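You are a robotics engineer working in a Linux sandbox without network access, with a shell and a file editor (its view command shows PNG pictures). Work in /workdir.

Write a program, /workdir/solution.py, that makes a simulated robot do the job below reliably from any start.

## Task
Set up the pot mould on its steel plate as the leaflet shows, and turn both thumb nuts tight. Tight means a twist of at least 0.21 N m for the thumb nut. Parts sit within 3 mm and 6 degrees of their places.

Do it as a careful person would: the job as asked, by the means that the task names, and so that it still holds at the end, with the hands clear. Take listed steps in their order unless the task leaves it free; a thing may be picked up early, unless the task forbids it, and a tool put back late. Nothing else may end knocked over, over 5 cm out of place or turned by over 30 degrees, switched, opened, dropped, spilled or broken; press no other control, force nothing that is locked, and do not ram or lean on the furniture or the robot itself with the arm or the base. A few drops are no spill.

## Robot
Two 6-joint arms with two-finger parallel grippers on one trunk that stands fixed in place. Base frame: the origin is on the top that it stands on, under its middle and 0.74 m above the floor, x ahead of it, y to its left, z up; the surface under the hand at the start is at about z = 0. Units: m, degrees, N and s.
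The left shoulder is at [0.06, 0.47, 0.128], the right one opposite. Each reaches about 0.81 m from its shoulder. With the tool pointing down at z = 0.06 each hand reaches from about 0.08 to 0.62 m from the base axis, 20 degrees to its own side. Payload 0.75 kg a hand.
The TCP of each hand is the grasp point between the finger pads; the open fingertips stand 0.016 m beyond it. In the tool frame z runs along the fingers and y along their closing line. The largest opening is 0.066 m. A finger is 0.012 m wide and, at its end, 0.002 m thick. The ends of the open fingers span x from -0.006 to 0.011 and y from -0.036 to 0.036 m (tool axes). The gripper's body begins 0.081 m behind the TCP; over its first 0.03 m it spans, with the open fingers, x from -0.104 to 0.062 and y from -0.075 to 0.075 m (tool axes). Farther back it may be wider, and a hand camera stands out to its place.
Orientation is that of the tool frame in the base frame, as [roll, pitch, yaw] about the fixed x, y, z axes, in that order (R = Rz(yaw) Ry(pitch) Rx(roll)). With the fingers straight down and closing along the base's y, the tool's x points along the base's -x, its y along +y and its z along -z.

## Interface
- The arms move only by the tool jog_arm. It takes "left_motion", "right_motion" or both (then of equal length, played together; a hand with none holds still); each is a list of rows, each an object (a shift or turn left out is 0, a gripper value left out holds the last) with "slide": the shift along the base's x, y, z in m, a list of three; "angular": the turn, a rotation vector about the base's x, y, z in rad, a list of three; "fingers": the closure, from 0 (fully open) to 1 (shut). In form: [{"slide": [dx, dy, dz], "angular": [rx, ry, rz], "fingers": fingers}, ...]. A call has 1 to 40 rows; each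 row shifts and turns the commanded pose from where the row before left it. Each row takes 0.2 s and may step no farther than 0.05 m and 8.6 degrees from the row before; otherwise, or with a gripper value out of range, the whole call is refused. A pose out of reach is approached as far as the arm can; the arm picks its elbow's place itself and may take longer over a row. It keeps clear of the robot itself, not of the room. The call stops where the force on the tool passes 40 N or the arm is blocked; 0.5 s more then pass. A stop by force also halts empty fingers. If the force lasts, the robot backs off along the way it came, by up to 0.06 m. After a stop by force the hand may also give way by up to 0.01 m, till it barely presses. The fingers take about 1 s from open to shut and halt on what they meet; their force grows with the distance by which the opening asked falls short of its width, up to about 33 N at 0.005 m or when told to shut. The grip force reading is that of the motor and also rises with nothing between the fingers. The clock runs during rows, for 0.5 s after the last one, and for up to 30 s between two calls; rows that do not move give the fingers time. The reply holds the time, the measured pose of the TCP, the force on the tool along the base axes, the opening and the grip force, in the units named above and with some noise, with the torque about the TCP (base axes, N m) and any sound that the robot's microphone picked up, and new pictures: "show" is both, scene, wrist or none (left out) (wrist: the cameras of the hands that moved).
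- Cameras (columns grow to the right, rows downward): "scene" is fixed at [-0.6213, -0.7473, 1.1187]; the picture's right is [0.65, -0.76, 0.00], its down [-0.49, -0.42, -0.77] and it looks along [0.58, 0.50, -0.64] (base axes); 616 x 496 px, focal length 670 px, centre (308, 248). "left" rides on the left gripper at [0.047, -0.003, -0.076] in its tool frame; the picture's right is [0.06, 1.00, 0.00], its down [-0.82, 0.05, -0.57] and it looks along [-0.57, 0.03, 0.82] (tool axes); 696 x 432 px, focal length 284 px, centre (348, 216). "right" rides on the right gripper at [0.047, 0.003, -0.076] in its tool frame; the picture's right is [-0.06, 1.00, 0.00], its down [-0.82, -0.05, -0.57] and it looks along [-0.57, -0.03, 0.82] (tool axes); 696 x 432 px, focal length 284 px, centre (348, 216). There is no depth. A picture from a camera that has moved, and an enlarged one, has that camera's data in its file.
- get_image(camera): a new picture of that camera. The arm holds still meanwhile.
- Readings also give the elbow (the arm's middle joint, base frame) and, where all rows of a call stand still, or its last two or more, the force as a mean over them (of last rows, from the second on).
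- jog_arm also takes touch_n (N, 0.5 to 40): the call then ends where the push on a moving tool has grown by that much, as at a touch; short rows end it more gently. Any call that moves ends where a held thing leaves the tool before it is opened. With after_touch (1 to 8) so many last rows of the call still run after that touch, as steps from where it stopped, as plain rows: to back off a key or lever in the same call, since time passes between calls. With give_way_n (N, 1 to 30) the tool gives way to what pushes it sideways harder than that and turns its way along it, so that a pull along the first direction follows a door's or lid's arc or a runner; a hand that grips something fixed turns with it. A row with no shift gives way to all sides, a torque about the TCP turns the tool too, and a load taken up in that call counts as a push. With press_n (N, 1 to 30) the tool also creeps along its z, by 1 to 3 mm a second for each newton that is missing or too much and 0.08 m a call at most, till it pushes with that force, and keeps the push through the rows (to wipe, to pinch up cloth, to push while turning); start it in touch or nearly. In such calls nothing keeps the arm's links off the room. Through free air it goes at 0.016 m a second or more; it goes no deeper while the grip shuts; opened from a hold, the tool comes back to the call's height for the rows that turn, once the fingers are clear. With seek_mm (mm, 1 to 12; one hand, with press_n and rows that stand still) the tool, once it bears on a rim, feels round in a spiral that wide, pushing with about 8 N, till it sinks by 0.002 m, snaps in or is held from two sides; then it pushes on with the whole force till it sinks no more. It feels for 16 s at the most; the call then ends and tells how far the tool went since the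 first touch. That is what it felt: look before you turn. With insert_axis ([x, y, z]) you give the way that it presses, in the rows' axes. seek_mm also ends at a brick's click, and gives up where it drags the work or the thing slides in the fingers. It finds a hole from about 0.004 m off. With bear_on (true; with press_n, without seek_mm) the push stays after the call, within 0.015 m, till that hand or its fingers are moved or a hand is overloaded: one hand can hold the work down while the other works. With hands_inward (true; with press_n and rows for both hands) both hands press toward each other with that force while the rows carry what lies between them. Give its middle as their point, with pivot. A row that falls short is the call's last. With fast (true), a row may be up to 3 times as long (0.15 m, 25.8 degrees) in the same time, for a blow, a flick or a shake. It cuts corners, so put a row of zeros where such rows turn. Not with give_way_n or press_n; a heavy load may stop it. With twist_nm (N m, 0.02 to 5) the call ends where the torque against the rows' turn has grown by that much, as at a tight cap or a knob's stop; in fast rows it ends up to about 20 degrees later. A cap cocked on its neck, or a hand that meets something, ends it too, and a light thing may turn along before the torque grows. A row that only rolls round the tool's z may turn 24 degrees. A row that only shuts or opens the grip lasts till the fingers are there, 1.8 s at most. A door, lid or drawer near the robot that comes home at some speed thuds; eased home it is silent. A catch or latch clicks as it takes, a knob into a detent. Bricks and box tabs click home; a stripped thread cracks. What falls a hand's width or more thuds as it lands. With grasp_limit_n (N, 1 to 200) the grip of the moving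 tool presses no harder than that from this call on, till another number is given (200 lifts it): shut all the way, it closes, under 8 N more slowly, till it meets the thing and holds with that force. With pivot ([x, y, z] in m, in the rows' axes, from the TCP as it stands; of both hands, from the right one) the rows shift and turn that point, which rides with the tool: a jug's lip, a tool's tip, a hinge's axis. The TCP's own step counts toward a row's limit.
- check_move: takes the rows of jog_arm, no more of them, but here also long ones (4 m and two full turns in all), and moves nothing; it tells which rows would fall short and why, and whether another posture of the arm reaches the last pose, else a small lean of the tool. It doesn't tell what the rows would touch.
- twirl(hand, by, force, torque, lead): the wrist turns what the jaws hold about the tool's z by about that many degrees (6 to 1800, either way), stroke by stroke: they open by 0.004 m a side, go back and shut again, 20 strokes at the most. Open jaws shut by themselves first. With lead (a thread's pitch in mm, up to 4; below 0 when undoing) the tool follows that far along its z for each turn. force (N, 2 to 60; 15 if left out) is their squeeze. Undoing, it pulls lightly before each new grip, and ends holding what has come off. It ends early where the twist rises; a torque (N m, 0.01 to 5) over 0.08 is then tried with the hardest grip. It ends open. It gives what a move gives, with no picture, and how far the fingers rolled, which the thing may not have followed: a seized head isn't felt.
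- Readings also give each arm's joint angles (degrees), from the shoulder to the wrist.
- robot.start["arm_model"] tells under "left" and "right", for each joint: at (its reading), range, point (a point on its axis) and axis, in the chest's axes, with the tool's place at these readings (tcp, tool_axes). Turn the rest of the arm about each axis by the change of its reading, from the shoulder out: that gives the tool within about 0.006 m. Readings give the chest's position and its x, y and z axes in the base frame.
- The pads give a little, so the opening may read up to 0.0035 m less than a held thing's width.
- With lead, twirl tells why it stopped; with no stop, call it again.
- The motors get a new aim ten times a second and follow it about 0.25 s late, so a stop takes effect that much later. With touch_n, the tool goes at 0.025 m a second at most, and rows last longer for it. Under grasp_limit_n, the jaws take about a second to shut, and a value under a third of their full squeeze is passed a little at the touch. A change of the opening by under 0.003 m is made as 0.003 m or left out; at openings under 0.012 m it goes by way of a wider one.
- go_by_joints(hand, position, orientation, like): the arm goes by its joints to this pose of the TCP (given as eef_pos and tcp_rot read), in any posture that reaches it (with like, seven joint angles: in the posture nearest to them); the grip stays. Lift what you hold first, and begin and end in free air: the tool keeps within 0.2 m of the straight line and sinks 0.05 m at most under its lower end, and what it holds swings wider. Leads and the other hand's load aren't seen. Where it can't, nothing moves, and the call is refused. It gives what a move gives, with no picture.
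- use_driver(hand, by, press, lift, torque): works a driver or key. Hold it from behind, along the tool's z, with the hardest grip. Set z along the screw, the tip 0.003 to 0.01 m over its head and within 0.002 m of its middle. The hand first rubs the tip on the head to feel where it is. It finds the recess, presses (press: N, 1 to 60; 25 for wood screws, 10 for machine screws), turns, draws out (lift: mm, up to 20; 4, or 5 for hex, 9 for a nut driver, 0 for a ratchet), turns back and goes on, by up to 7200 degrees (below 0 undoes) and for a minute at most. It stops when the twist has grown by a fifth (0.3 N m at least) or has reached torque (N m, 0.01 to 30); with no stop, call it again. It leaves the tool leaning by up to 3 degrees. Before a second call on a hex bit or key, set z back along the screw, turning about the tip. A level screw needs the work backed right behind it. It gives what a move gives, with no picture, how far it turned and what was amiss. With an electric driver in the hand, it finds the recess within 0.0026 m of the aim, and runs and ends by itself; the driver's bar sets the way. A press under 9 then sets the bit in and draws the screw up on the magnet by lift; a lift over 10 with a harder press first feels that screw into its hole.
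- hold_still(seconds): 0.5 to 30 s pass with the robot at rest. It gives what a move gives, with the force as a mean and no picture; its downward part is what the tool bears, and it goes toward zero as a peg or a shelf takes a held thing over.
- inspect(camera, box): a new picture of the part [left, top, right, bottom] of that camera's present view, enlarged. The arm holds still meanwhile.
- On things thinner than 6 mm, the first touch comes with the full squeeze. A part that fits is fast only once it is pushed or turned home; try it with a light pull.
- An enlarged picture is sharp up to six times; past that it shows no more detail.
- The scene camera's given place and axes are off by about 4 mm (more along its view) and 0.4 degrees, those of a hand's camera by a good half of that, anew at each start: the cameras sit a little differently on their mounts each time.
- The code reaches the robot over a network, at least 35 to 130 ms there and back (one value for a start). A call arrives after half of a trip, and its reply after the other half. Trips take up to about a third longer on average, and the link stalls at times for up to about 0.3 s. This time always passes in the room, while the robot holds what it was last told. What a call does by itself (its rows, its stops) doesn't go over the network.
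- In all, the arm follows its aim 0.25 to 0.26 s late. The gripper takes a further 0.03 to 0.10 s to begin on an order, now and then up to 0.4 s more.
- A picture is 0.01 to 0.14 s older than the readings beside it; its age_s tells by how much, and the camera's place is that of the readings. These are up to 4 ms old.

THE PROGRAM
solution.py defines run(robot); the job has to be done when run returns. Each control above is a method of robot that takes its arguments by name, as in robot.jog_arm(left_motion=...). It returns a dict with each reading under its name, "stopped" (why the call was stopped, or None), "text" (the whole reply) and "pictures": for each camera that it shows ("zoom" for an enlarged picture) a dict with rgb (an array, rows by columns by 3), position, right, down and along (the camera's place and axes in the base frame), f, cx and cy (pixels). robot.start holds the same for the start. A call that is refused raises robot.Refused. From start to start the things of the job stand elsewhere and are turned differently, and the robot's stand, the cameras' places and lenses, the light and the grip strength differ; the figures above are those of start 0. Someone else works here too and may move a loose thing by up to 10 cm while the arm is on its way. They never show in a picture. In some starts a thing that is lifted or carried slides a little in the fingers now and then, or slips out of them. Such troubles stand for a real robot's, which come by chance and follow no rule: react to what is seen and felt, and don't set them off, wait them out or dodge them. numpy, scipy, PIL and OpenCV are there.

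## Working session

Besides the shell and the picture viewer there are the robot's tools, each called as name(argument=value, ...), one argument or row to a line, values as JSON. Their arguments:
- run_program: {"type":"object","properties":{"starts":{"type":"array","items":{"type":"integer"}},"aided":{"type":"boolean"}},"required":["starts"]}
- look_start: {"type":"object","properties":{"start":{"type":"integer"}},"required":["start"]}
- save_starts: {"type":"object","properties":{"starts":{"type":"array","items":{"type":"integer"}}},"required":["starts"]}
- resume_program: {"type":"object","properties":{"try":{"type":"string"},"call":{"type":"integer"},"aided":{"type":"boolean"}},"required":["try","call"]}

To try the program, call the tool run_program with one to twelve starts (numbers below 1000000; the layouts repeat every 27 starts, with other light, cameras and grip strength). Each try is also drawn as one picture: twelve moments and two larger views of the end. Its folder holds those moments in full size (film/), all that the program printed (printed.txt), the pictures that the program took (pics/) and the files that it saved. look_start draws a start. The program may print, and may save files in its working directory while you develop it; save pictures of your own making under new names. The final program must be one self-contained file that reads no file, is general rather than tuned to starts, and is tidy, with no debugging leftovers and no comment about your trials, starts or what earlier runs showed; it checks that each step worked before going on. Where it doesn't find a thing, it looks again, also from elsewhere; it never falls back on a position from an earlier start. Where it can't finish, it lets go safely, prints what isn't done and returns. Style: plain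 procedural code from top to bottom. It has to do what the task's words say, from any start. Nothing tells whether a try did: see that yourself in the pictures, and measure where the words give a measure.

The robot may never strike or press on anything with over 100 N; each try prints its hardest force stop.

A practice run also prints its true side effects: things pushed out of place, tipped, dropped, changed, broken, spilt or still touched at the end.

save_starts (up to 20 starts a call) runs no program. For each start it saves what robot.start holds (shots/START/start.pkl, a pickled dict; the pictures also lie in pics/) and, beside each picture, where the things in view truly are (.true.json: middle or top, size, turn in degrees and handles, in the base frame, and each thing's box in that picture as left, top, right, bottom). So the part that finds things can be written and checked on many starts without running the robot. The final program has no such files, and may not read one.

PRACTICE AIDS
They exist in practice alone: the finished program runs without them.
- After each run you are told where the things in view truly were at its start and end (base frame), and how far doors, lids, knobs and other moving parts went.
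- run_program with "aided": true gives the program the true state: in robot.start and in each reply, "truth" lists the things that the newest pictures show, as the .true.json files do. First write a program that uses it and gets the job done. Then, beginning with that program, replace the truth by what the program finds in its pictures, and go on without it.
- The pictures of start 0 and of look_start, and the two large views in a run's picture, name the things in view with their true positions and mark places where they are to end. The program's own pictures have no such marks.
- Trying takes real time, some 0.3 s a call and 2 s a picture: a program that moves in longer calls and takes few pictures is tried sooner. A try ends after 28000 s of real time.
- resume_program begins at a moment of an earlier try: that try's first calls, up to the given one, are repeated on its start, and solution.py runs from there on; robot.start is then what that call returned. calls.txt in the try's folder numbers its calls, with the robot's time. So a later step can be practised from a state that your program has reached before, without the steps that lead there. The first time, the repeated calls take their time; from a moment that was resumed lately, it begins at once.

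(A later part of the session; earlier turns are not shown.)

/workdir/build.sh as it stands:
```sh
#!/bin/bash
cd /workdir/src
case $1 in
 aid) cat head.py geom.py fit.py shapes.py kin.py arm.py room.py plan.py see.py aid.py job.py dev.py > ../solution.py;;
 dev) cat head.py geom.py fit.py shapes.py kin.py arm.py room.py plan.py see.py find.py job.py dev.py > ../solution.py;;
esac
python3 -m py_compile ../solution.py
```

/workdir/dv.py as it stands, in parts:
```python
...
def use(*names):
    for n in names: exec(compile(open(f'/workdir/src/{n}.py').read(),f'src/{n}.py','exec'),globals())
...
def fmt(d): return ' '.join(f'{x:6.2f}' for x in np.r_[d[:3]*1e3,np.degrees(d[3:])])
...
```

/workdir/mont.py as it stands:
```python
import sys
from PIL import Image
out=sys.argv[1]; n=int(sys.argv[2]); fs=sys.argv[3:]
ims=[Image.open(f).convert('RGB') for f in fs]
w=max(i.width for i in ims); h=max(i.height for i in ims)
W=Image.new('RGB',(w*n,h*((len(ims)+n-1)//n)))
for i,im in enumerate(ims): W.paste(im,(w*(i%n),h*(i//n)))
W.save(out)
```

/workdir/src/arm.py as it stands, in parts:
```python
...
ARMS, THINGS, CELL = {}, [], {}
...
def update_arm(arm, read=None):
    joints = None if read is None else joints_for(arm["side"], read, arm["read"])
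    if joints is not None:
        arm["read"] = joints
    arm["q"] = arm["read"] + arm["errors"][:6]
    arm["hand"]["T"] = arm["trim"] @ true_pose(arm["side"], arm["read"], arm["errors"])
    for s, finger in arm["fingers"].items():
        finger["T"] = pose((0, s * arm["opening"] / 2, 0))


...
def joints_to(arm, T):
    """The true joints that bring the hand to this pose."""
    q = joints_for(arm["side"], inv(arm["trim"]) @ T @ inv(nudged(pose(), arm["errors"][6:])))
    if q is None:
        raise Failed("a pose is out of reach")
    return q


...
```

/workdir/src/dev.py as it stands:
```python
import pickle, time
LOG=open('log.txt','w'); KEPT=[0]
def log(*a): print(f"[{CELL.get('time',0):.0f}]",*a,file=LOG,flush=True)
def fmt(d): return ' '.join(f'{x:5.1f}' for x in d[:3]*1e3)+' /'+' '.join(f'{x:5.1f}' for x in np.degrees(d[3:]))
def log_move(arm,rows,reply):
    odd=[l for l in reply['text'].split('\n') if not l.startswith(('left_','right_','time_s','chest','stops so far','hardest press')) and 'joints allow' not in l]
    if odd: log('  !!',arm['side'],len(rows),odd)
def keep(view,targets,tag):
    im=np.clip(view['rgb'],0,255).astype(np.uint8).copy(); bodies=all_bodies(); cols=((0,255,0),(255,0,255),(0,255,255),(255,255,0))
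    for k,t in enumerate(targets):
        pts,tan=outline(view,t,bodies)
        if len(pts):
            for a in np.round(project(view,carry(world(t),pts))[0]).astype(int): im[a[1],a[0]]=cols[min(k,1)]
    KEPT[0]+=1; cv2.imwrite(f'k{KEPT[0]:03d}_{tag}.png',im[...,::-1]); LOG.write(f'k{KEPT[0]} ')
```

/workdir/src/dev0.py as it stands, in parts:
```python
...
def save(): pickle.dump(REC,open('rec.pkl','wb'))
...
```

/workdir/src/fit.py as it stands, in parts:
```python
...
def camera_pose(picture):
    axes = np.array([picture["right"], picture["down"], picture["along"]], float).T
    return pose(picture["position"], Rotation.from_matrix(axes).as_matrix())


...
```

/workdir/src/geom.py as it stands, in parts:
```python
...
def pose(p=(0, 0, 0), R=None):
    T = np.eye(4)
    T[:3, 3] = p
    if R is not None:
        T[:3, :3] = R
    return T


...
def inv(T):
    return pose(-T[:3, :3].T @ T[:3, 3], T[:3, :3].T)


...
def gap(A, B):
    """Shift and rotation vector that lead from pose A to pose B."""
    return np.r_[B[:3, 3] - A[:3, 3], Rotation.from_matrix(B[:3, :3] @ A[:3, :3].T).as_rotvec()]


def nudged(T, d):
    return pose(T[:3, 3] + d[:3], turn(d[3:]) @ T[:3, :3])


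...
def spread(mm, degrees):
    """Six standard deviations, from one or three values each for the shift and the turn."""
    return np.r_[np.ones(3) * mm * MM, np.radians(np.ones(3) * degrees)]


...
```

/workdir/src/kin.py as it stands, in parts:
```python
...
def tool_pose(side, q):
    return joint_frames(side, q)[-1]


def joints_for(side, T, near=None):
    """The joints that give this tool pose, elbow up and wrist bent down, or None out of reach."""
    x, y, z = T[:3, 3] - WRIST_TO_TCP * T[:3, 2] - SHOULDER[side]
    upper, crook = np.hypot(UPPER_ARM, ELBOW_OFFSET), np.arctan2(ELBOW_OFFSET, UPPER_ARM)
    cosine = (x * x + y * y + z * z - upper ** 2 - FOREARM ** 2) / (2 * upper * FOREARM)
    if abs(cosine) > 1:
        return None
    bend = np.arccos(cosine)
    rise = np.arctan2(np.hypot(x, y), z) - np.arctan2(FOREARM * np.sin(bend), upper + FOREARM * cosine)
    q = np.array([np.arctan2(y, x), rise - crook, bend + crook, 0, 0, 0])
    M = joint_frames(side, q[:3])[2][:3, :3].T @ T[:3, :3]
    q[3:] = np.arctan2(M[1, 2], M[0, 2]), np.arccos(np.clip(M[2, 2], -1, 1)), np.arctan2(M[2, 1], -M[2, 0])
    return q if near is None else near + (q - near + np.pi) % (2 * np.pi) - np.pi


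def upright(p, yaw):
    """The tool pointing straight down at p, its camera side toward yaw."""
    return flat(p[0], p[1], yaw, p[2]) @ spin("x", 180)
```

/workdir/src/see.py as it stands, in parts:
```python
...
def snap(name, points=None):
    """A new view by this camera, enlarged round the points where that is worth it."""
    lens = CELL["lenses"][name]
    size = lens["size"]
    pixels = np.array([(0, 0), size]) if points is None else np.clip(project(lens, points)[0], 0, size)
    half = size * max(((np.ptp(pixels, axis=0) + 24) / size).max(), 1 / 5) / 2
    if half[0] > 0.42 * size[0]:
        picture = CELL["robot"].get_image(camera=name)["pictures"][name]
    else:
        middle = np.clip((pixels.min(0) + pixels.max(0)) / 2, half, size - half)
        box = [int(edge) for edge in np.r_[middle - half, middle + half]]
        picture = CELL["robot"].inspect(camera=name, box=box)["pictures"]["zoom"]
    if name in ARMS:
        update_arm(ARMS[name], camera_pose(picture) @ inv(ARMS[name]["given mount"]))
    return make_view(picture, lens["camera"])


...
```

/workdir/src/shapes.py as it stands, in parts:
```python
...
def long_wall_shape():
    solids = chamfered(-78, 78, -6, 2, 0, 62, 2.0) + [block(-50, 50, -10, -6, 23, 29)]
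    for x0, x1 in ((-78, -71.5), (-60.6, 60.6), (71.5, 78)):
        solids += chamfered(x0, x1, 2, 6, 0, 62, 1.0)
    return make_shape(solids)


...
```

```bash
cd /workdir; cat > t8.py <<'E'
import dv; dv.use('kin')
from dv import *
np.set_printoptions(precision=2,suppress=True,linewidth=200)
def read(r,h): return pose(r[h+'_eef_pos'],Rotation.from_euler('xyz',r[h+'_tcp_rot'],degrees=True).as_matrix())
O=pickle.load(open('hands.pkl','rb'))
for (s,h),rows in O.items():
    R=[r for t,r,c in pickle.load(open(f'runs/008_start{s}/rec.pkl','rb')) if t==h]
    good=[i for i,r in enumerate(rows) if r['ok']>.7 and r['n']>300]
    for name in('pic','read','joints'):
        Q=[joints_for(h,rows[i]['Tr']) if name=='pic' else joints_for(h,read(R[i],h)) if name=='read' else np.radians(np.array(R[i][h+'_joint angles'])[[0,1,3,4,5,6]])*([-1,1,1,-1,1,-1] if h=='left' else 1) for i in range(len(rows))]
        sig=np.r_[np.radians([3]*6),spread(1,.3),spread(3,.3)]
        def errs(x): return np.array([gap(nudged(np.eye(4),x[12:18])@tool_pose(h,Q[i]+x[:6])@nudged(np.eye(4),x[6:12]),rows[i]['T']) for i in good])
        r=least_squares(lambda z:np.r_[z,(errs(z*sig)/spread(.4,.12)).ravel()],np.zeros(18),method='lm'); x=r.x*sig
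        print(s,h,name,'rms',fmt(np.sqrt((errs(x)**2).mean(0))),np.degrees(x[:6]),fmt(x[6:12]))
E
python3 t8.py
```

```text
10 left pic rms   0.23   0.27   0.19   0.05   0.05   0.04 [ 0.54  0.32  0.13 -1.19  0.46  2.65]  -0.22  -0.97   0.50  -0.39   0.16   0.03
10 left read rms   0.24   0.27   0.17   0.05   0.05   0.04 [ 0.55  0.3   0.17 -1.24  0.54  2.63]  -0.37  -0.25   0.57  -0.27   0.02   0.03
10 left joints rms   0.34   0.34   0.24   0.05   0.06   0.06 [ 0.5   0.19  0.27 -1.22  0.48  2.55]  -0.40  -0.18   0.89  -0.27  -0.01   0.03
10 right pic rms   0.25   0.18   0.22   0.04   0.06   0.03 [-0.56  0.28 -0.07  1.86 -0.38 -1.06]   0.62   0.04   0.06   0.16   0.21  -0.01
10 right read rms   0.25   0.17   0.21   0.04   0.06   0.03 [-0.53  0.25 -0.09  1.9  -0.37 -1.03]  -0.61   0.03  -0.00   0.29   0.16  -0.01
10 right joints rms   0.33   0.24   0.34   0.06   0.07   0.04 [-0.53  0.19  0.03  1.91 -0.43 -1.01]  -0.80   0.02   0.03   0.30   0.12  -0.01
24 left pic rms   0.21   0.19   0.27   0.06   0.08   0.03 [ 0.19 -0.04  0.02 -0.82 -0.14  4.93]   0.85  -0.32   0.40   0.29  -0.12   0.05
24 left read rms   0.27   0.20   0.32   0.06   0.08   0.05 [ 0.15 -0.02  0.03 -0.84 -0.15  4.9 ]  -0.40  -0.07   0.35   0.26  -0.10   0.05
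24 left joints rms   0.28   0.22   0.40   0.07   0.08   0.05 [ 0.17 -0.11  0.04 -0.86 -0.09  4.88]  -0.42  -0.08   0.29   0.25  -0.15   0.05
24 right pic rms   0.30   0.26   0.34   0.09   0.07   0.03 [ 0.04  0.21  0.25  1.2  -2.45 -3.22]   0.08   1.25   0.54  -0.27   0.14  -0.03
24 right read rms   0.27   0.30   0.34   0.09   0.07   0.04 [ 0.06  0.19  0.23  1.2  -2.37 -3.18]  -0.54  -0.04   0.28  -0.27   0.08  -0.03
24 right joints rms   0.32   0.30   0.34   0.10   0.08   0.05 [ 0.07  0.09  0.32  1.14 -2.39 -3.15]  -0.61  -0.03   0.43  -0.26   0.05  -0.03
14 left pic rms   0.38   0.76   0.37   0.15   0.11   0.08 [-0.22  0.17  0.5   1.54  2.06 -1.11]   0.25   1.18   0.62   0.06   0.30  -0.01
14 left read rms   0.41   0.79   0.37   0.16   0.13   0.08 [-0.26  0.16  0.49  1.52  2.03 -1.08]  -0.68   0.47   0.60  -0.04   0.28  -0.01
14 left joints rms   0.42   0.73   0.46   0.15   0.11   0.10 [-0.25  0.09  0.57  1.5   2.05 -1.15]  -0.80   0.38   0.68  -0.02   0.23  -0.01
14 right pic rms   0.65   0.35   1.08   0.19   0.13   0.10 [ 0.31 -0.71  0.02 -0.8  -0.32  2.2 ]  -0.65   1.39  -1.33  -0.01   0.23   0.02
14 right read rms   0.61   0.40   1.05   0.19   0.13   0.11 [ 0.3  -0.77  0.01 -0.86 -0.34  2.22]  -0.28  -0.01  -1.09  -0.09   0.27   0.02
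14 right joints rms   0.71   0.44   1.09   0.19   0.14   0.12 [ 0.3  -0.83  0.1  -0.87 -0.31  2.27]  -0.37   0.01  -1.35  -0.08   0.22   0.02
```

```bash
cd /workdir; rm -f v/a.png; python3 mont.py v/a.png 2 runs/011_start11/k02[6789]_*.png runs/011_start11/k03[89]_*.png; python3 -c "
from PIL import Image; print(Image.open('/workdir/v/a.png').size)"
```

```text
(1392, 1296)
```

View /workdir/v/a.png

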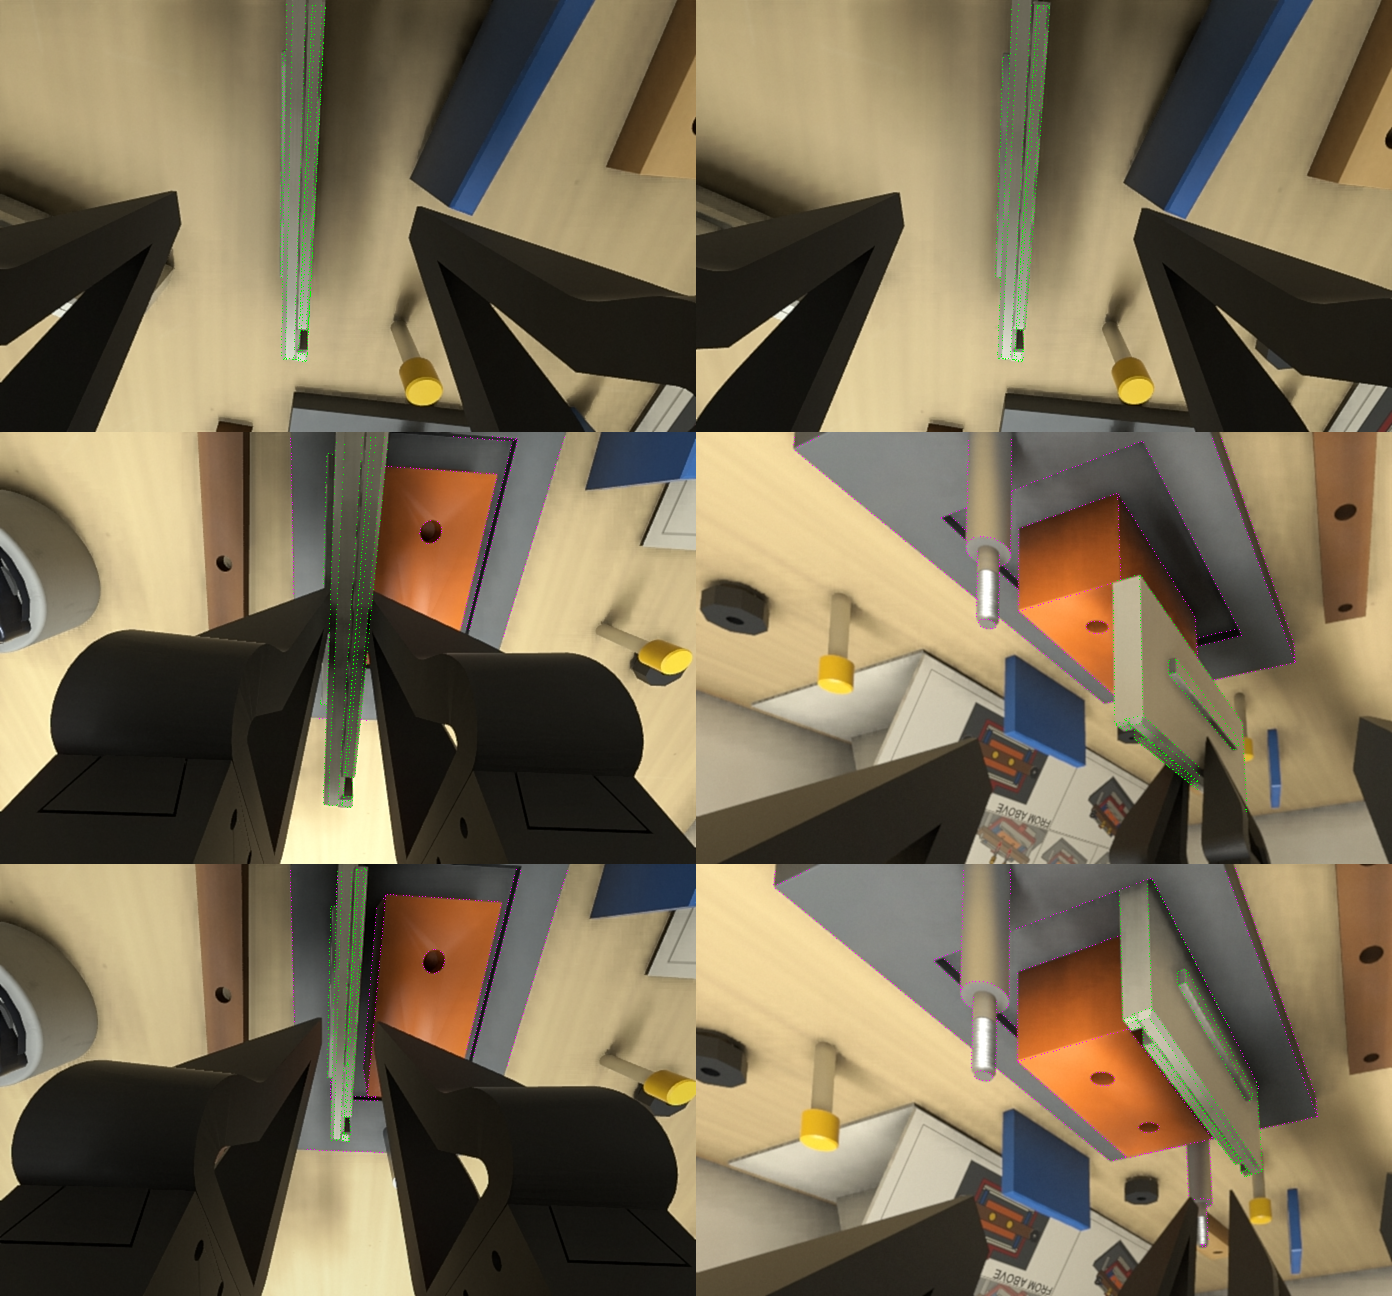

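```bash
cd /workdir; python3 - <<'E'
import glob,numpy as np,cv2,json
from PIL import Image
def raw(k):
    K=np.array(Image.open(glob.glob(f'runs/011_start11/k{k:03d}_*')[0]).convert('RGB')).astype(int)
    best=min(glob.glob('runs/011_start11/pics/*.png'),key=lambda f:(lambda a:np.abs(a-K).mean() if a.shape==K.shape else 1e9)(np.array(Image.open(f).convert('RGB')).astype(int)))
    print(k,best); return np.array(Image.open(best).convert('RGB')),K.astype(np.uint8)
a,A=raw(28); b,B=raw(39); c,C=raw(27)
def cr(im,x,y,w,h,s): return cv2.resize(im[y:y+h,x:x+w],None,fx=s,fy=s,interpolation=cv2.INTER_CUBIC)
def st(im):
    im=im.astype(float); lo,hi=np.percentile(im,[2,99]); return np.clip((im-lo)/(hi-lo)*255,0,255).astype(np.uint8)
ims=[st(cr(a,315,0,80,80,5)),st(cr(a,305,305,80,80,5)),st(cr(b,410,125,80,80,5)),cr(A,315,0,80,80,5),cr(A,305,305,80,80,5),cr(B,410,125,80,80,5)]
Image.fromarray(np.vstack([np.hstack(ims[:3]),np.hstack(ims[3:])])).save('v/a.png')
E
```

```text
28 runs/011_start11/pics/110_left.png
39 runs/011_start11/pics/144_zoom.png
27 runs/011_start11/pics/096_zoom.png
```

View /workdir/v/a.png

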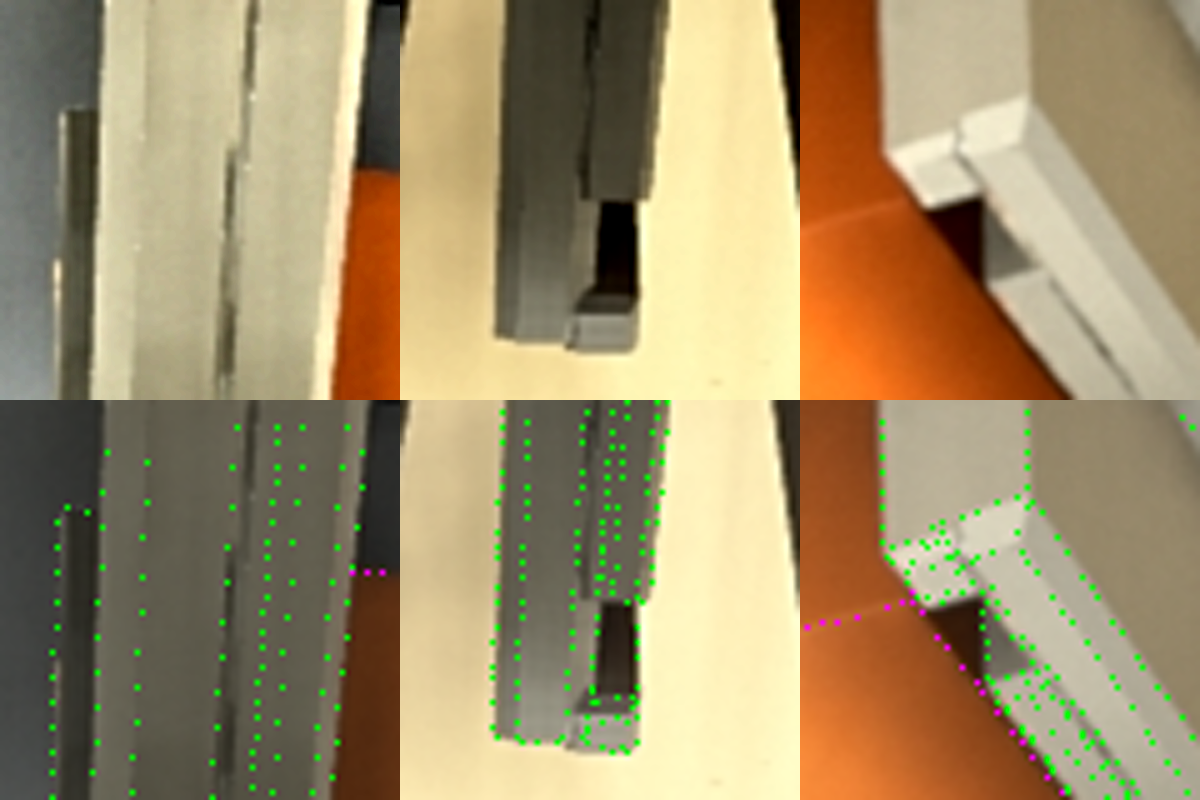

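```bash
cd /workdir; sed -i 's/solids += chamfered(x0, x1, 2, 6, 0, 62, 1.0)/solids += chamfered(x0, x1, 0, 6, 0, 62, 1.0)/' src/shapes.py
python3 - <<'E'
s=open('/workdir/src/see.py').read()
s=s.replace('''    if name in ARMS:
        update_arm(ARMS[name], camera_pose(picture) @ inv(ARMS[name]["given mount"]))
''','')
open('/workdir/src/see.py','w').write(s)
s=open('/workdir/src/arm.py').read()
s=s.replace('joints_for(arm["side"], read, arm["read"])','joints_for(arm["side"], read)')
open('/workdir/src/arm.py','w').write(s)
s=open('/workdir/src/kin.py').read()
s=s.replace('def joints_for(side, T, near=None):','def joints_for(side, T):').replace('    return q if near is None else near + (q - near + np.pi) % (2 * np.pi) - np.pi\n','    return q\n')
s=s[:s.index('\n\ndef upright')]
open('/workdir/src/kin.py','w').write(s)
E
grep -E "PLAN|RESULT|short|gripped|lifted|!!" runs/011_start11/log.txt | tail -32 | cut -c1-170;  grep -A14 "PLAN collar" runs/011_start11/log.txt | cut -c1-190
```

```text
[187]   gripped 0.0113  -0.3   1.4  -0.2 /  0.3  -0.1   0.3
[191]   lifted 0.0113   1.1   0.1  -0.2 / -0.2  -0.0  -0.1
[243]   short 0.6
k38 k39 [250]   RESULT long wall  -0.0   1.6   0.8 /  0.1   0.2   0.4
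[250] PLAN long wall left seated tilt 36 cost 2.8 [0.048 0.25  0.   ] [0.321 0.006 0.01 ]
k40 [257] PLAN long wall left seated tilt 28 cost 2.4 [ 0.043  0.247 -0.   ] [0.321 0.006 0.01 ]
[280]   gripped 0.0113   0.7   0.5  -1.2 / -0.1   0.0  -0.2
[284]   lifted 0.0113  -0.5  -0.7  -1.1 / -0.3   0.5  -0.2
[330]   short 6.5
k52 k53 [337]   RESULT long wall  -0.2  -1.0   1.5 / -0.6  -0.7  -0.1
[337] PLAN end wall left seated tilt 0 cost 0.2 [0.267 0.332 0.   ] [0.276 0.073 0.01 ]
k54 [345] PLAN end wall left seated tilt 0 cost 0.2 [0.259 0.332 0.   ] [0.276 0.073 0.01 ]
[364]   gripped 0.0089  -0.6  -0.3  -0.8 / -0.1   0.1  -0.1
[368]   lifted 0.0089   0.8  -0.7  -2.1 / -0.4  -0.4  -0.2
[422]   short -0.5
k62 k63 [428]   RESULT end wall   1.7  -0.8  -0.2 / -0.6  -0.6   0.1
[428] PLAN end wall left seated tilt 28 cost 1.9 [0.395 0.103 0.   ] [ 0.272 -0.059  0.01 ]
k64 [435] PLAN end wall left seated tilt 28 cost 1.9 [0.391 0.107 0.   ] [ 0.272 -0.059  0.01 ]
[451]   gripped 0.0089  -0.3   0.4  -1.0 /  0.2   0.2   0.2
[455]   lifted 0.0089   1.1   0.1  -6.9 /  0.7   0.5   0.2
[509]   short 17.5
k72 k73 [515]   RESULT end wall   0.4  -1.5  -0.0 / -2.4   0.0   1.4
[515] PLAN collar right seated tilt 0 cost 1.2 [ 0.437 -0.304  0.   ] [0.274 0.007 0.039]
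[533]   gripped 0.0235  -0.7   0.2  -0.9 / -0.1   0.1   0.0
[537]   lifted 0.0235  -0.7   0.5  -7.6 / -0.3   0.5  -0.0
[615]   short 32.2
k85 k86 [621]   RESULT collar   0.3   0.4   0.9 / -1.9   0.3   0.4
[621] PLAN bar left seated tilt 0 cost 1.0 [ 0.146 -0.018  0.   ] [0.274 0.007 0.072]
[643]   gripped 0.025   0.6   0.0   0.2 / -0.2   0.0  -0.2
[647]   lifted 0.025   1.3  -1.9  -7.3 /  0.5   0.1  -0.1
[727]   short 19.9
k98 k99 [732]   RESULT bar   0.4   0.0   3.7 /  1.1  -1.0  -1.2
[515] PLAN collar right seated tilt 0 cost 1.2 [ 0.437 -0.304  0.   ] [0.274 0.007 0.039]
[523]   look collar  -0.5   2.4   0.1 / -0.0   0.0   0.8 hand  -0.0  -0.0  -1.1 /  0.1   0.0  -0.0 [0.92] [415.]
k74 [530]    settle  -0.3   0.3  -0.3 /  0.1  -0.3  -0.1 miss 0.35
[532]   at grip   0.1   0.3   0.3 / -0.2   0.1  -0.1
[533]   gripped 0.0235  -0.7   0.2  -0.9 / -0.1   0.1   0.0
[537]   lifted 0.0235  -0.7   0.5  -7.6 / -0.3   0.5  -0.0
[543]   work collar  -0.1  -0.7   0.5 /  0.1  -0.3  -0.6 hand   0.1  -1.1  -0.8 /  0.2   0.1   0.6 [0.84 0.72 0.71 0.2  0.73 0.42 0.72] [1062.  196.  196.  372.  258. 1157.  166.] sd   0.0  
k75 k76 [548]    settle  -1.1   1.1   1.6 / -0.1  -0.2  -0.2 miss 1.56
[552]    settle   0.2   0.0  -1.1 / -0.1   0.2   0.4 miss 0.80
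[555]    settle  -0.4  -0.7  -1.4 / -0.3  -0.1   0.3 miss 0.80
[558]    settle   0.1  -0.5  -1.6 / -0.0  -0.1  -0.1 miss 0.76
[562]    settle  -0.0  -0.4   1.6 /  0.1   0.2  -0.0 miss 0.53
[562]   work collar   0.1   0.9  -0.9 /  0.3   0.3   0.5 hand   0.3  -0.7   0.2 / -0.1   0.0   0.3 [0.77 0.33 0.57 0.15 0.81 0.6  0.5 ] [1189.  194.  274.  387.   64. 1246.  155.] sd   0.0  
k77 k78 [562]   line up  -1.2  -3.8   2.4 /  0.4  -0.1  -0.2 miss 4.14
[566]    settle   0.5   0.7   0.8 /  0.2  -0.1   0.3 miss 1.41
```

```bash
cd /workdir; ./build.sh aid; cat > lg.sh <<'E'
#!/bin/bash
# lg.sh run [pattern]
d=$(ls -d /workdir/runs/$(printf %03d $1)_*${3}); for x in $d; do echo "== $x"; grep -E "${2:-PLAN|RESULT|short|!!|SURVEY|no route}" $x/log.txt | cut -c1-${W:-170}; done
E
chmod +x lg.sh
```

```text
(no output)
```

run_program(
  starts=[11],
  aided=true,
)

```text
start 11: the program ran to its end; ended at 525 s after 276 calls; force stops 0; side effects: none; picture: runs/012_start11/film.png
truly, at the start (base frame, m): mould plate middle [0.277, 0.006, 0.051], turned -92.0 degrees; mould core middle [0.021, -0.242, 0.023], turned 112.0 degrees; long wall middle [0.049, 0.252, 0.031], turned 159.0 degrees; end wall middle [0.267, 0.332, 0.031], turned -105.0 degrees; long wall middle [0.193, 0.291, 0.031], turned -87.0 degrees; end wall middle [0.395, 0.103, 0.031], turned -87.0 degrees; collar middle [0.437, -0.304, 0.006], turned -173.0 degrees; clamp bar middle [0.146, -0.018, 0.007], turned -97.0 degrees; drain pin middle [0.264, 0.2, 0.03], turned 138.0 degrees; drain pin middle [0.443, -0.039, 0.03], turned 81.0 degrees; thumb nut middle [0.373, 0.206, 0.009], turned -10.0 degrees; thumb nut middle [0.494, -0.067, 0.009], turned -25.0 degrees; leaflet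 middle [0.541, 0.234, 0.133], turned -90.0 degrees; pin holder middle [0.368, 0.355, 0.011], turned -90.0 degrees
truly, at the end (base frame, m): mould plate middle [0.277, 0.006, 0.051], turned -92.0 degrees; mould core middle [0.277, 0.006, 0.033], turned 88.0 degrees; long wall middle [0.325, 0.004, 0.041], turned 88.0 degrees; end wall middle [0.28, 0.072, 0.041], turned 178.0 degrees; long wall middle [0.229, 0.008, 0.041], turned -92.0 degrees; end wall middle [0.275, -0.06, 0.041], turned -2.0 degrees; collar middle [0.276, 0.006, 0.046], turned -92.0 degrees; clamp bar middle [0.278, 0.007, 0.084], turned -92.0 degrees; drain pin middle [0.264, 0.2, 0.03], turned 138.0 degrees; drain pin middle [0.443, -0.039, 0.03], turned 81.0 degrees; thumb nut middle [0.373, 0.206, 0.009], turned -10.0 degrees; thumb nut middle [0.494, -0.067, 0.009], turned -25.0 degrees; leaflet middle [0.541, 0.234, 0.133], turned -90.0 degrees; pin holder middle [0.368, 0.355, 0.011], turned -90.0 degrees
Not done: no hand can bring the pin to its seat
```

```bash
cd /workdir; ./lg.sh 12 "calibrated|PLAN|RESULT|short|!!|look|line up"; grep -A60 "PLAN collar" runs/012_start11/log.txt | grep -vE "settle" | cut -c1-150
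```

```text
== /workdir/runs/012_start11
k12 [56] calibrated [0.9 1.2 1.  2.  1.2 1.1 0.9 0.8 0.7 1.7 1.9 0.8] [0.2741 0.008  0.    ] -91.25601725554941 [array([ 1.8, -0.2,  0.1, -3. ,  2.8, -2.3]), array([ 0. ,
[56] PLAN core right seated tilt 0 cost 0.0 [ 0.021 -0.242  0.   ] [0.274 0.008 0.01 ]
[64]   look core  -0.1  -0.7   0.0 / -0.1   0.0   1.0 hand   0.0  -0.0  -0.1 /  0.1  -0.0   0.0 [0.98] [226.]
k16 k17 [104]   line up  -0.5   0.5   0.5 / -0.2   0.1  -0.4 miss 0.98
k18 k19 [114]   line up   0.1  -0.1   1.2 / -0.1  -0.1   0.2 miss 0.25
[120]   short 1.1
k20 k21 [126]   RESULT core   0.1  -0.7   0.3 / -0.6   0.0   0.3
[126] PLAN long wall left seated tilt 10 cost 0.2 [0.195 0.291 0.   ] [0.227 0.009 0.01 ]
[133]   look long wall  -7.3  -0.1   0.0 / -0.0  -0.1   0.6 hand   0.0   0.0  -0.2 /  0.1   0.2  -0.0 [0.84] [661.]
k22 [133] PLAN long wall left seated tilt 10 cost 0.2 [0.188 0.291 0.   ] [0.227 0.009 0.01 ]
[138]   look long wall  -0.4   0.6   0.1 /  0.0  -0.3   0.1 hand   0.0  -0.0  -1.6 / -0.1   0.6  -0.0 [0.84] [577.]
k26 k27 [165]   line up   0.0  -0.1  -1.2 / -0.3   0.4   0.1 miss 0.16
[171]   short 0.7
k28 k29 [178]   RESULT long wall  -0.1   0.6   0.6 /  0.4   0.2   0.2
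[178] PLAN long wall left seated tilt 36 cost 2.8 [0.048 0.25  0.   ] [0.321 0.007 0.01 ]
[184]   look long wall  -8.3  -1.6   0.1 / -0.0   0.0   0.6 hand   0.2  -0.1  -1.5 /  0.0  -0.0  -0.0 [0.8] [469.]
k30 [184] PLAN long wall left seated tilt 28 cost 2.4 [0.04  0.249 0.   ] [0.321 0.007 0.01 ]
[189]   look long wall  -0.2  -0.2   0.1 / -0.1   0.0  -0.0 hand   0.1  -0.0  -1.3 /  0.2  -0.1  -0.0 [0.84] [469.]
k34 k35 [228]   line up   0.7   0.2  -0.1 /  0.2   0.3   0.2 miss 0.88
k36 k37 [235]   line up   0.3  -0.5  -0.8 / -0.0   0.0  -0.1 miss 0.63
[241]   short 0.6
k38 k39 [247]   RESULT long wall  -0.2  -0.0   1.0 / -0.3  -0.2   0.1
[247] PLAN end wall left seated tilt 0 cost 0.2 [0.267 0.332 0.   ] [0.276 0.074 0.01 ]
[256]   look end wall  -8.1   1.9   0.0 / -0.0   0.2   1.3 hand   0.0   0.0  -0.6 /  0.0  -0.3   0.0 [0.87] [339.]
k40 [256] PLAN end wall left seated tilt 0 cost 0.2 [0.259 0.334 0.   ] [0.276 0.074 0.01 ]
[260]   look end wall  -0.8  -1.6   0.1 /  0.1  -0.0   0.0 hand  -0.0   0.0  -1.7 / -0.2   0.1  -0.0 [0.89] [268.]
k44 k45 [288]   line up  -0.1   0.4   1.6 /  0.3  -0.0  -0.0 miss 0.41
[308]   short 1.3
k46 k47 [314]   RESULT end wall  -0.4   0.6   0.7 /  0.4   0.3  -0.1
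[314] PLAN end wall left seated tilt 28 cost 1.9 [0.395 0.103 0.   ] [ 0.273 -0.058  0.01 ]
[321]   look end wall  -3.9   5.2   0.2 /  0.0  -0.0   0.6 hand  -0.0  -0.1  -2.5 / -0.1   0.0  -0.0 [0.98] [193.]
k48 [321] PLAN end wall left seated tilt 28 cost 1.9 [0.391 0.108 0.   ] [ 0.273 -0.058  0.01 ]
[326]   look end wall  -0.1  -0.0   0.1 /  0.0  -0.0   0.0 hand   0.0  -0.1  -2.2 / -0.1   0.0  -0.0 [0.98] [207.]
k52 k53 [370]   line up   0.5   0.0   1.1 / -0.2  -0.0  -0.3 miss 0.52
[380]   short 36.6
k54 k55 [387]   RESULT end wall   0.5   1.2   0.4 /  0.9  -0.1  -0.0
[387] PLAN collar right seated tilt 0 cost 1.2 [ 0.437 -0.304  0.   ] [0.274 0.008 0.039]
[395]   look collar   0.5   3.5   0.1 / -0.0  -0.0   0.9 hand   0.0  -0.0  -1.0 /  0.1   0.0   0.0 [0.88] [401.]
k59 k60 [448]   line up   0.3   0.2  -2.9 / -0.1   0.3  -0.1 miss 0.51
[456]   short 11.9
k61 k62 [462]   RESULT collar   0.5  -0.7   0.7 /  0.0   0.2  -0.0
[462] PLAN bar left seated tilt 0 cost 1.0 [ 0.146 -0.018  0.   ] [0.274 0.008 0.072]
[470]   look bar  -2.2  -0.9   0.1 /  0.0   0.0   0.8 hand   0.0  -0.0  -1.1 / -0.0   0.0  -0.0 [1.] [245.]
k66 k67 [508]   line up   0.2   0.2   0.3 / -0.1   0.5   0.1 miss 0.48
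[520]   short 6.1
k68 k69 [525]   RESULT bar  -0.1   0.7   5.6 / -0.2   1.1  -0.0
[387] PLAN collar right seated tilt 0 cost 1.2 [ 0.437 -0.304  0.   ] [0.274 0.008 0.039]
[395]   look collar   0.5   3.5   0.1 / -0.0  -0.0   0.9 hand   0.0  -0.0  -1.0 /  0.1   0.0   0.0 [0.88] [401.]
[414]   at grip   0.0   1.3   0.1 / -0.1   0.1   0.1
[415]   gripped 0.0234   0.1   1.5  -0.1 /  0.1   0.0   0.1
[419]   lifted 0.0234   0.8   0.5  -6.4 / -0.2   0.5  -0.1
[425]   work collar  -0.0   0.1  -0.0 /  0.1  -0.3   0.1 hand  -1.6  -2.2  -0.8 /  0.2  -0.4   0.1 [0.83 0.97 0.91 0.46 0.66 0.81 0.64] [1203.  147.  
[448]   work collar   0.0  -0.3   0.1 / -0.2  -0.0  -0.0 hand   0.3   0.5  -0.1 / -0.0  -0.1  -0.0 [0.82 0.92 0.83 0.57 0.83 0.8  0.8 ] [1061.   91.  
k59 k60 [448]   line up   0.3   0.2  -2.9 / -0.1   0.3  -0.1 miss 0.51
[450]    lower 34.0   0.0   0.6   0.8 /  0.2  -0.0  -0.2 [1.4, 3.9, 4.0]
[451]    lower 29.1  -0.1   0.6   3.1 /  0.3  -0.1  -0.2 [1.3, 3.4, 4.5]
[452]    lower 24.3  -0.4   0.2   2.9 /  0.3  -0.1  -0.3 [1.3, 2.8, 3.7]
[454]    lower 19.4  -0.8  -0.2   3.4 /  0.4  -0.1  -0.2 [1.2, 3.8, 4.4]
[455]    lower 14.6  -0.8  -0.1   3.8 /  0.3  -0.2  -0.2 [1.2, 2.3, 4.3]
[456]    lower 9.7  -0.7  -0.4   4.2 /  0.4  -0.2  -0.2 [1.9, 2.8, 4.4]
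[456]   short 11.9
[462]   work collar  -0.7  -0.4   0.7 /  0.2  -0.0  -0.0 hand   0.4  -0.3   0.0 /  0.0   0.4   0.1 [0.92 0.96 0.87 0.62 0.68 0.78 0.69] [ 282.  280.  
k61 k62 [462]   RESULT collar   0.5  -0.7   0.7 /  0.0   0.2  -0.0
[462] PLAN bar left seated tilt 0 cost 1.0 [ 0.146 -0.018  0.   ] [0.274 0.008 0.072]
[470]   look bar  -2.2  -0.9   0.1 /  0.0   0.0   0.8 hand   0.0  -0.0  -1.1 / -0.0   0.0  -0.0 [1.] [245.]
[483]   at grip   0.6  -0.2   0.0 / -0.1  -0.1  -0.1
[484]   gripped 0.025   0.6  -0.2  -0.3 / -0.1  -0.1  -0.1
[488]   lifted 0.025   1.2  -2.3  -8.9 /  0.5  -0.1  -0.1
[492]   work bar  -0.3   0.3   0.4 / -0.4  -0.3  -0.0 hand  -0.1  -0.3   0.2 /  0.4  -0.1   0.1 [0.92 0.99 0.98 0.69 0.74 0.73 0.8  0.76] [578. 144.  
[508]   work bar   0.1  -0.0  -0.1 /  0.1   0.0  -0.0 hand   0.0   0.1   0.0 / -0.1   0.0  -0.1 [0.99 0.99 0.76 0.74 0.74 0.8  0.86 0.76] [508. 150. 1
k66 k67 [508]   line up   0.2   0.2   0.3 / -0.1   0.5   0.1 miss 0.48
[510]    lower 31.6   1.4   0.7   2.4 /  0.0   0.0  -0.2 [2.8, -4.5, 5.5]
[511]    lower 27.1   1.3   0.2   3.5 / -0.2   0.1  -0.2 [1.9, -4.7, 8.0]
[513]    lower 22.6   0.7   0.4   2.5 / -0.1   0.1  -0.1 [1.4, -6.2, 4.7]
[514]    lower 18.1   1.0   0.1   2.6 / -0.0   0.1  -0.2 [1.1, -4.6, 5.5]
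[515]    lower 13.5   1.2   0.7   1.9 /  0.1   0.1  -0.2 [2.0, -5.8, 6.6]
[517]    lower 9.0   1.3   0.1   2.3 /  0.1   0.1  -0.2 [1.1, -4.9, 5.8]
[518]    lower 4.5   1.2   0.5   3.6 / -0.0   0.1  -0.2 [0.6, -1.0, 8.8]
[520]    lower 0.0   1.1   0.4   8.1 / -0.4  -0.2  -0.3 [6.1, -15.2, 16.2]
[520]   short 6.1
[525]   work bar   0.7   0.1   5.6 /  1.1   0.2  -0.0 hand  -0.6   0.2  -0.0 / -0.0  -0.1   0.0 [0.84 0.89 0.84 0.7  0.86 0.66 0.9  0.8 ] [515. 195. 2
k68 k69 [525]   RESULT bar  -0.1   0.7   5.6 / -0.2   1.1  -0.0
```

```bash
cd /workdir; rm -f v/a.png; python3 mont.py v/a.png 2 runs/012_start11/k06[6789]_*.png
```

```text
(no output)
```

View /workdir/v/a.png

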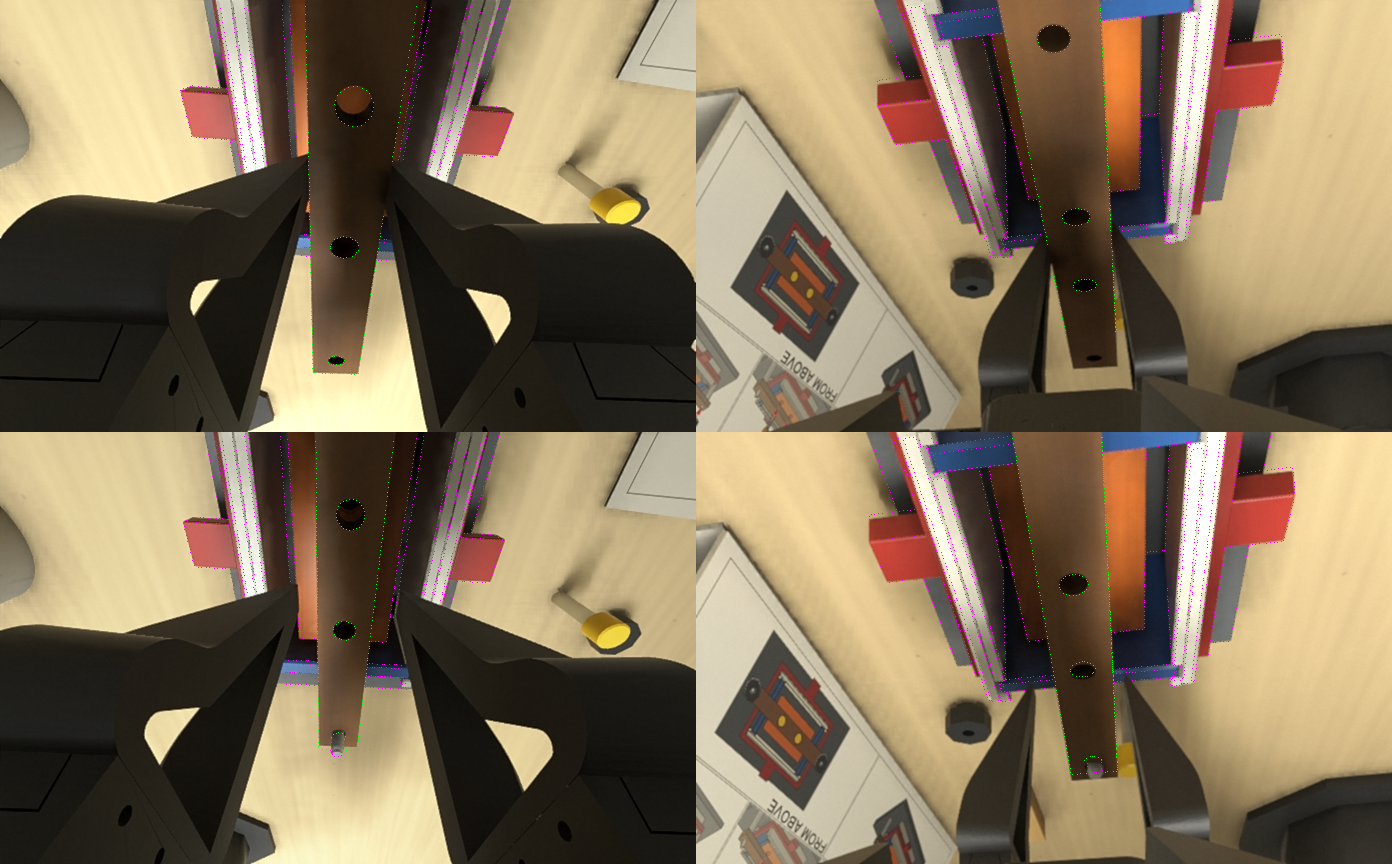

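```bash
cd /workdir; ls runs/012_start11/film; tail -3 runs/012_start11/calls.txt; cat > src/e6.py <<'E'
def run(robot):
    for box in ([200,150,400,310],):
        t=robot.get_image(camera='scene')['truth']; b=[x for x in t if x['name']=='clamp bar'][0]; print(b)
        x0,y0,x1,y1=b['box']; robot.inspect(camera='scene',box=[x0-10,y0-10,x1+10,y1+10])
    robot.jog_arm(right_motion=[{'slide':[-0.02,0.0,-0.01],'angular':[0,0,-0.07]}]*7+[{'slide':[0,0,-0.01],'angular':[0.05,0,0]}]*4,show='wrist')
    r=robot.hold_still(seconds=5); r=robot.get_image(camera='scene'); print([x for x in r['truth'] if x['name']=='clamp bar'])
E
cp src/e6.py solution.py
```

```text
00_0s.png
01_32s.png
02_61s.png
03_84s.png
04_111s.png
05_141s.png
06_177s.png
07_224s.png
08_279s.png
09_348s.png
10_431s.png
11_525s.png
274 525.1 s jog_arm
275 525.2 s get_image
276 525.2 s inspect
```

resume_program(
  try="runs/012_start11",
  call=276,
  aided=true,
)

```text
start 11: the program crashed; ended at 525 s after 1 calls; force stops 0; side effects: none; picture: runs/013_start11/film.png
truly, at the start (base frame, m): mould plate middle [0.277, 0.006, 0.051], turned -92.0 degrees; mould core middle [0.021, -0.242, 0.023], turned 112.0 degrees; long wall middle [0.049, 0.252, 0.031], turned 159.0 degrees; end wall middle [0.267, 0.332, 0.031], turned -105.0 degrees; long wall middle [0.193, 0.291, 0.031], turned -87.0 degrees; end wall middle [0.395, 0.103, 0.031], turned -87.0 degrees; collar middle [0.437, -0.304, 0.006], turned -173.0 degrees; clamp bar middle [0.146, -0.018, 0.007], turned -97.0 degrees; drain pin middle [0.264, 0.2, 0.03], turned 138.0 degrees; drain pin middle [0.443, -0.039, 0.03], turned 81.0 degrees; thumb nut middle [0.373, 0.206, 0.009], turned -10.0 degrees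; thumb nut middle [0.494, -0.067, 0.009], turned -25.0 degrees; leaflet middle [0.541, 0.234, 0.133], turned -90.0 degrees; pin holder middle [0.368, 0.355, 0.011], turned -90.0 degrees
truly, at the end (base frame, m): mould plate middle [0.277, 0.006, 0.051], turned -92.0 degrees; mould core middle [0.277, 0.006, 0.033], turned 88.0 degrees; long wall middle [0.325, 0.004, 0.041], turned 88.0 degrees; end wall middle [0.28, 0.072, 0.041], turned 178.0 degrees; long wall middle [0.229, 0.008, 0.041], turned -92.0 degrees; end wall middle [0.275, -0.06, 0.041], turned -2.0 degrees; collar middle [0.276, 0.006, 0.046], turned -92.0 degrees; clamp bar middle [0.278, 0.007, 0.084], turned -92.0 degrees; drain pin middle [0.264, 0.2, 0.03], turned 138.0 degrees; drain pin middle [0.443, -0.039, 0.03], turned 81.0 degrees; thumb nut middle [0.373, 0.206, 0.009], turned -10.0 degrees; thumb nut middle [0.494, -0.067, 0.009], turned -25.0 degrees; leaflet middle [0.541, 0.234, 0.133], turned -90.0 degrees; pin holder middle [0.368, 0.355, 0.011], turned -90.0 degrees
{'name': 'clamp bar', 'centre': [0.278, 0.007, 0.084], 'size': [0.244, 0.026, 0.014], 'yaw': -92.0, 'tilt': 3, 'foot_top_z': [0.072, 0.097]}
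Traceback (most recent call last):
  File "solution.py", line 4, in run
    x0,y0,x1,y1=b['box']; robot.inspect(camera='scene',box=[x0-10,y0-10,x1+10,y1+10])
                ~^^^^^^^
KeyError: 'box'
```

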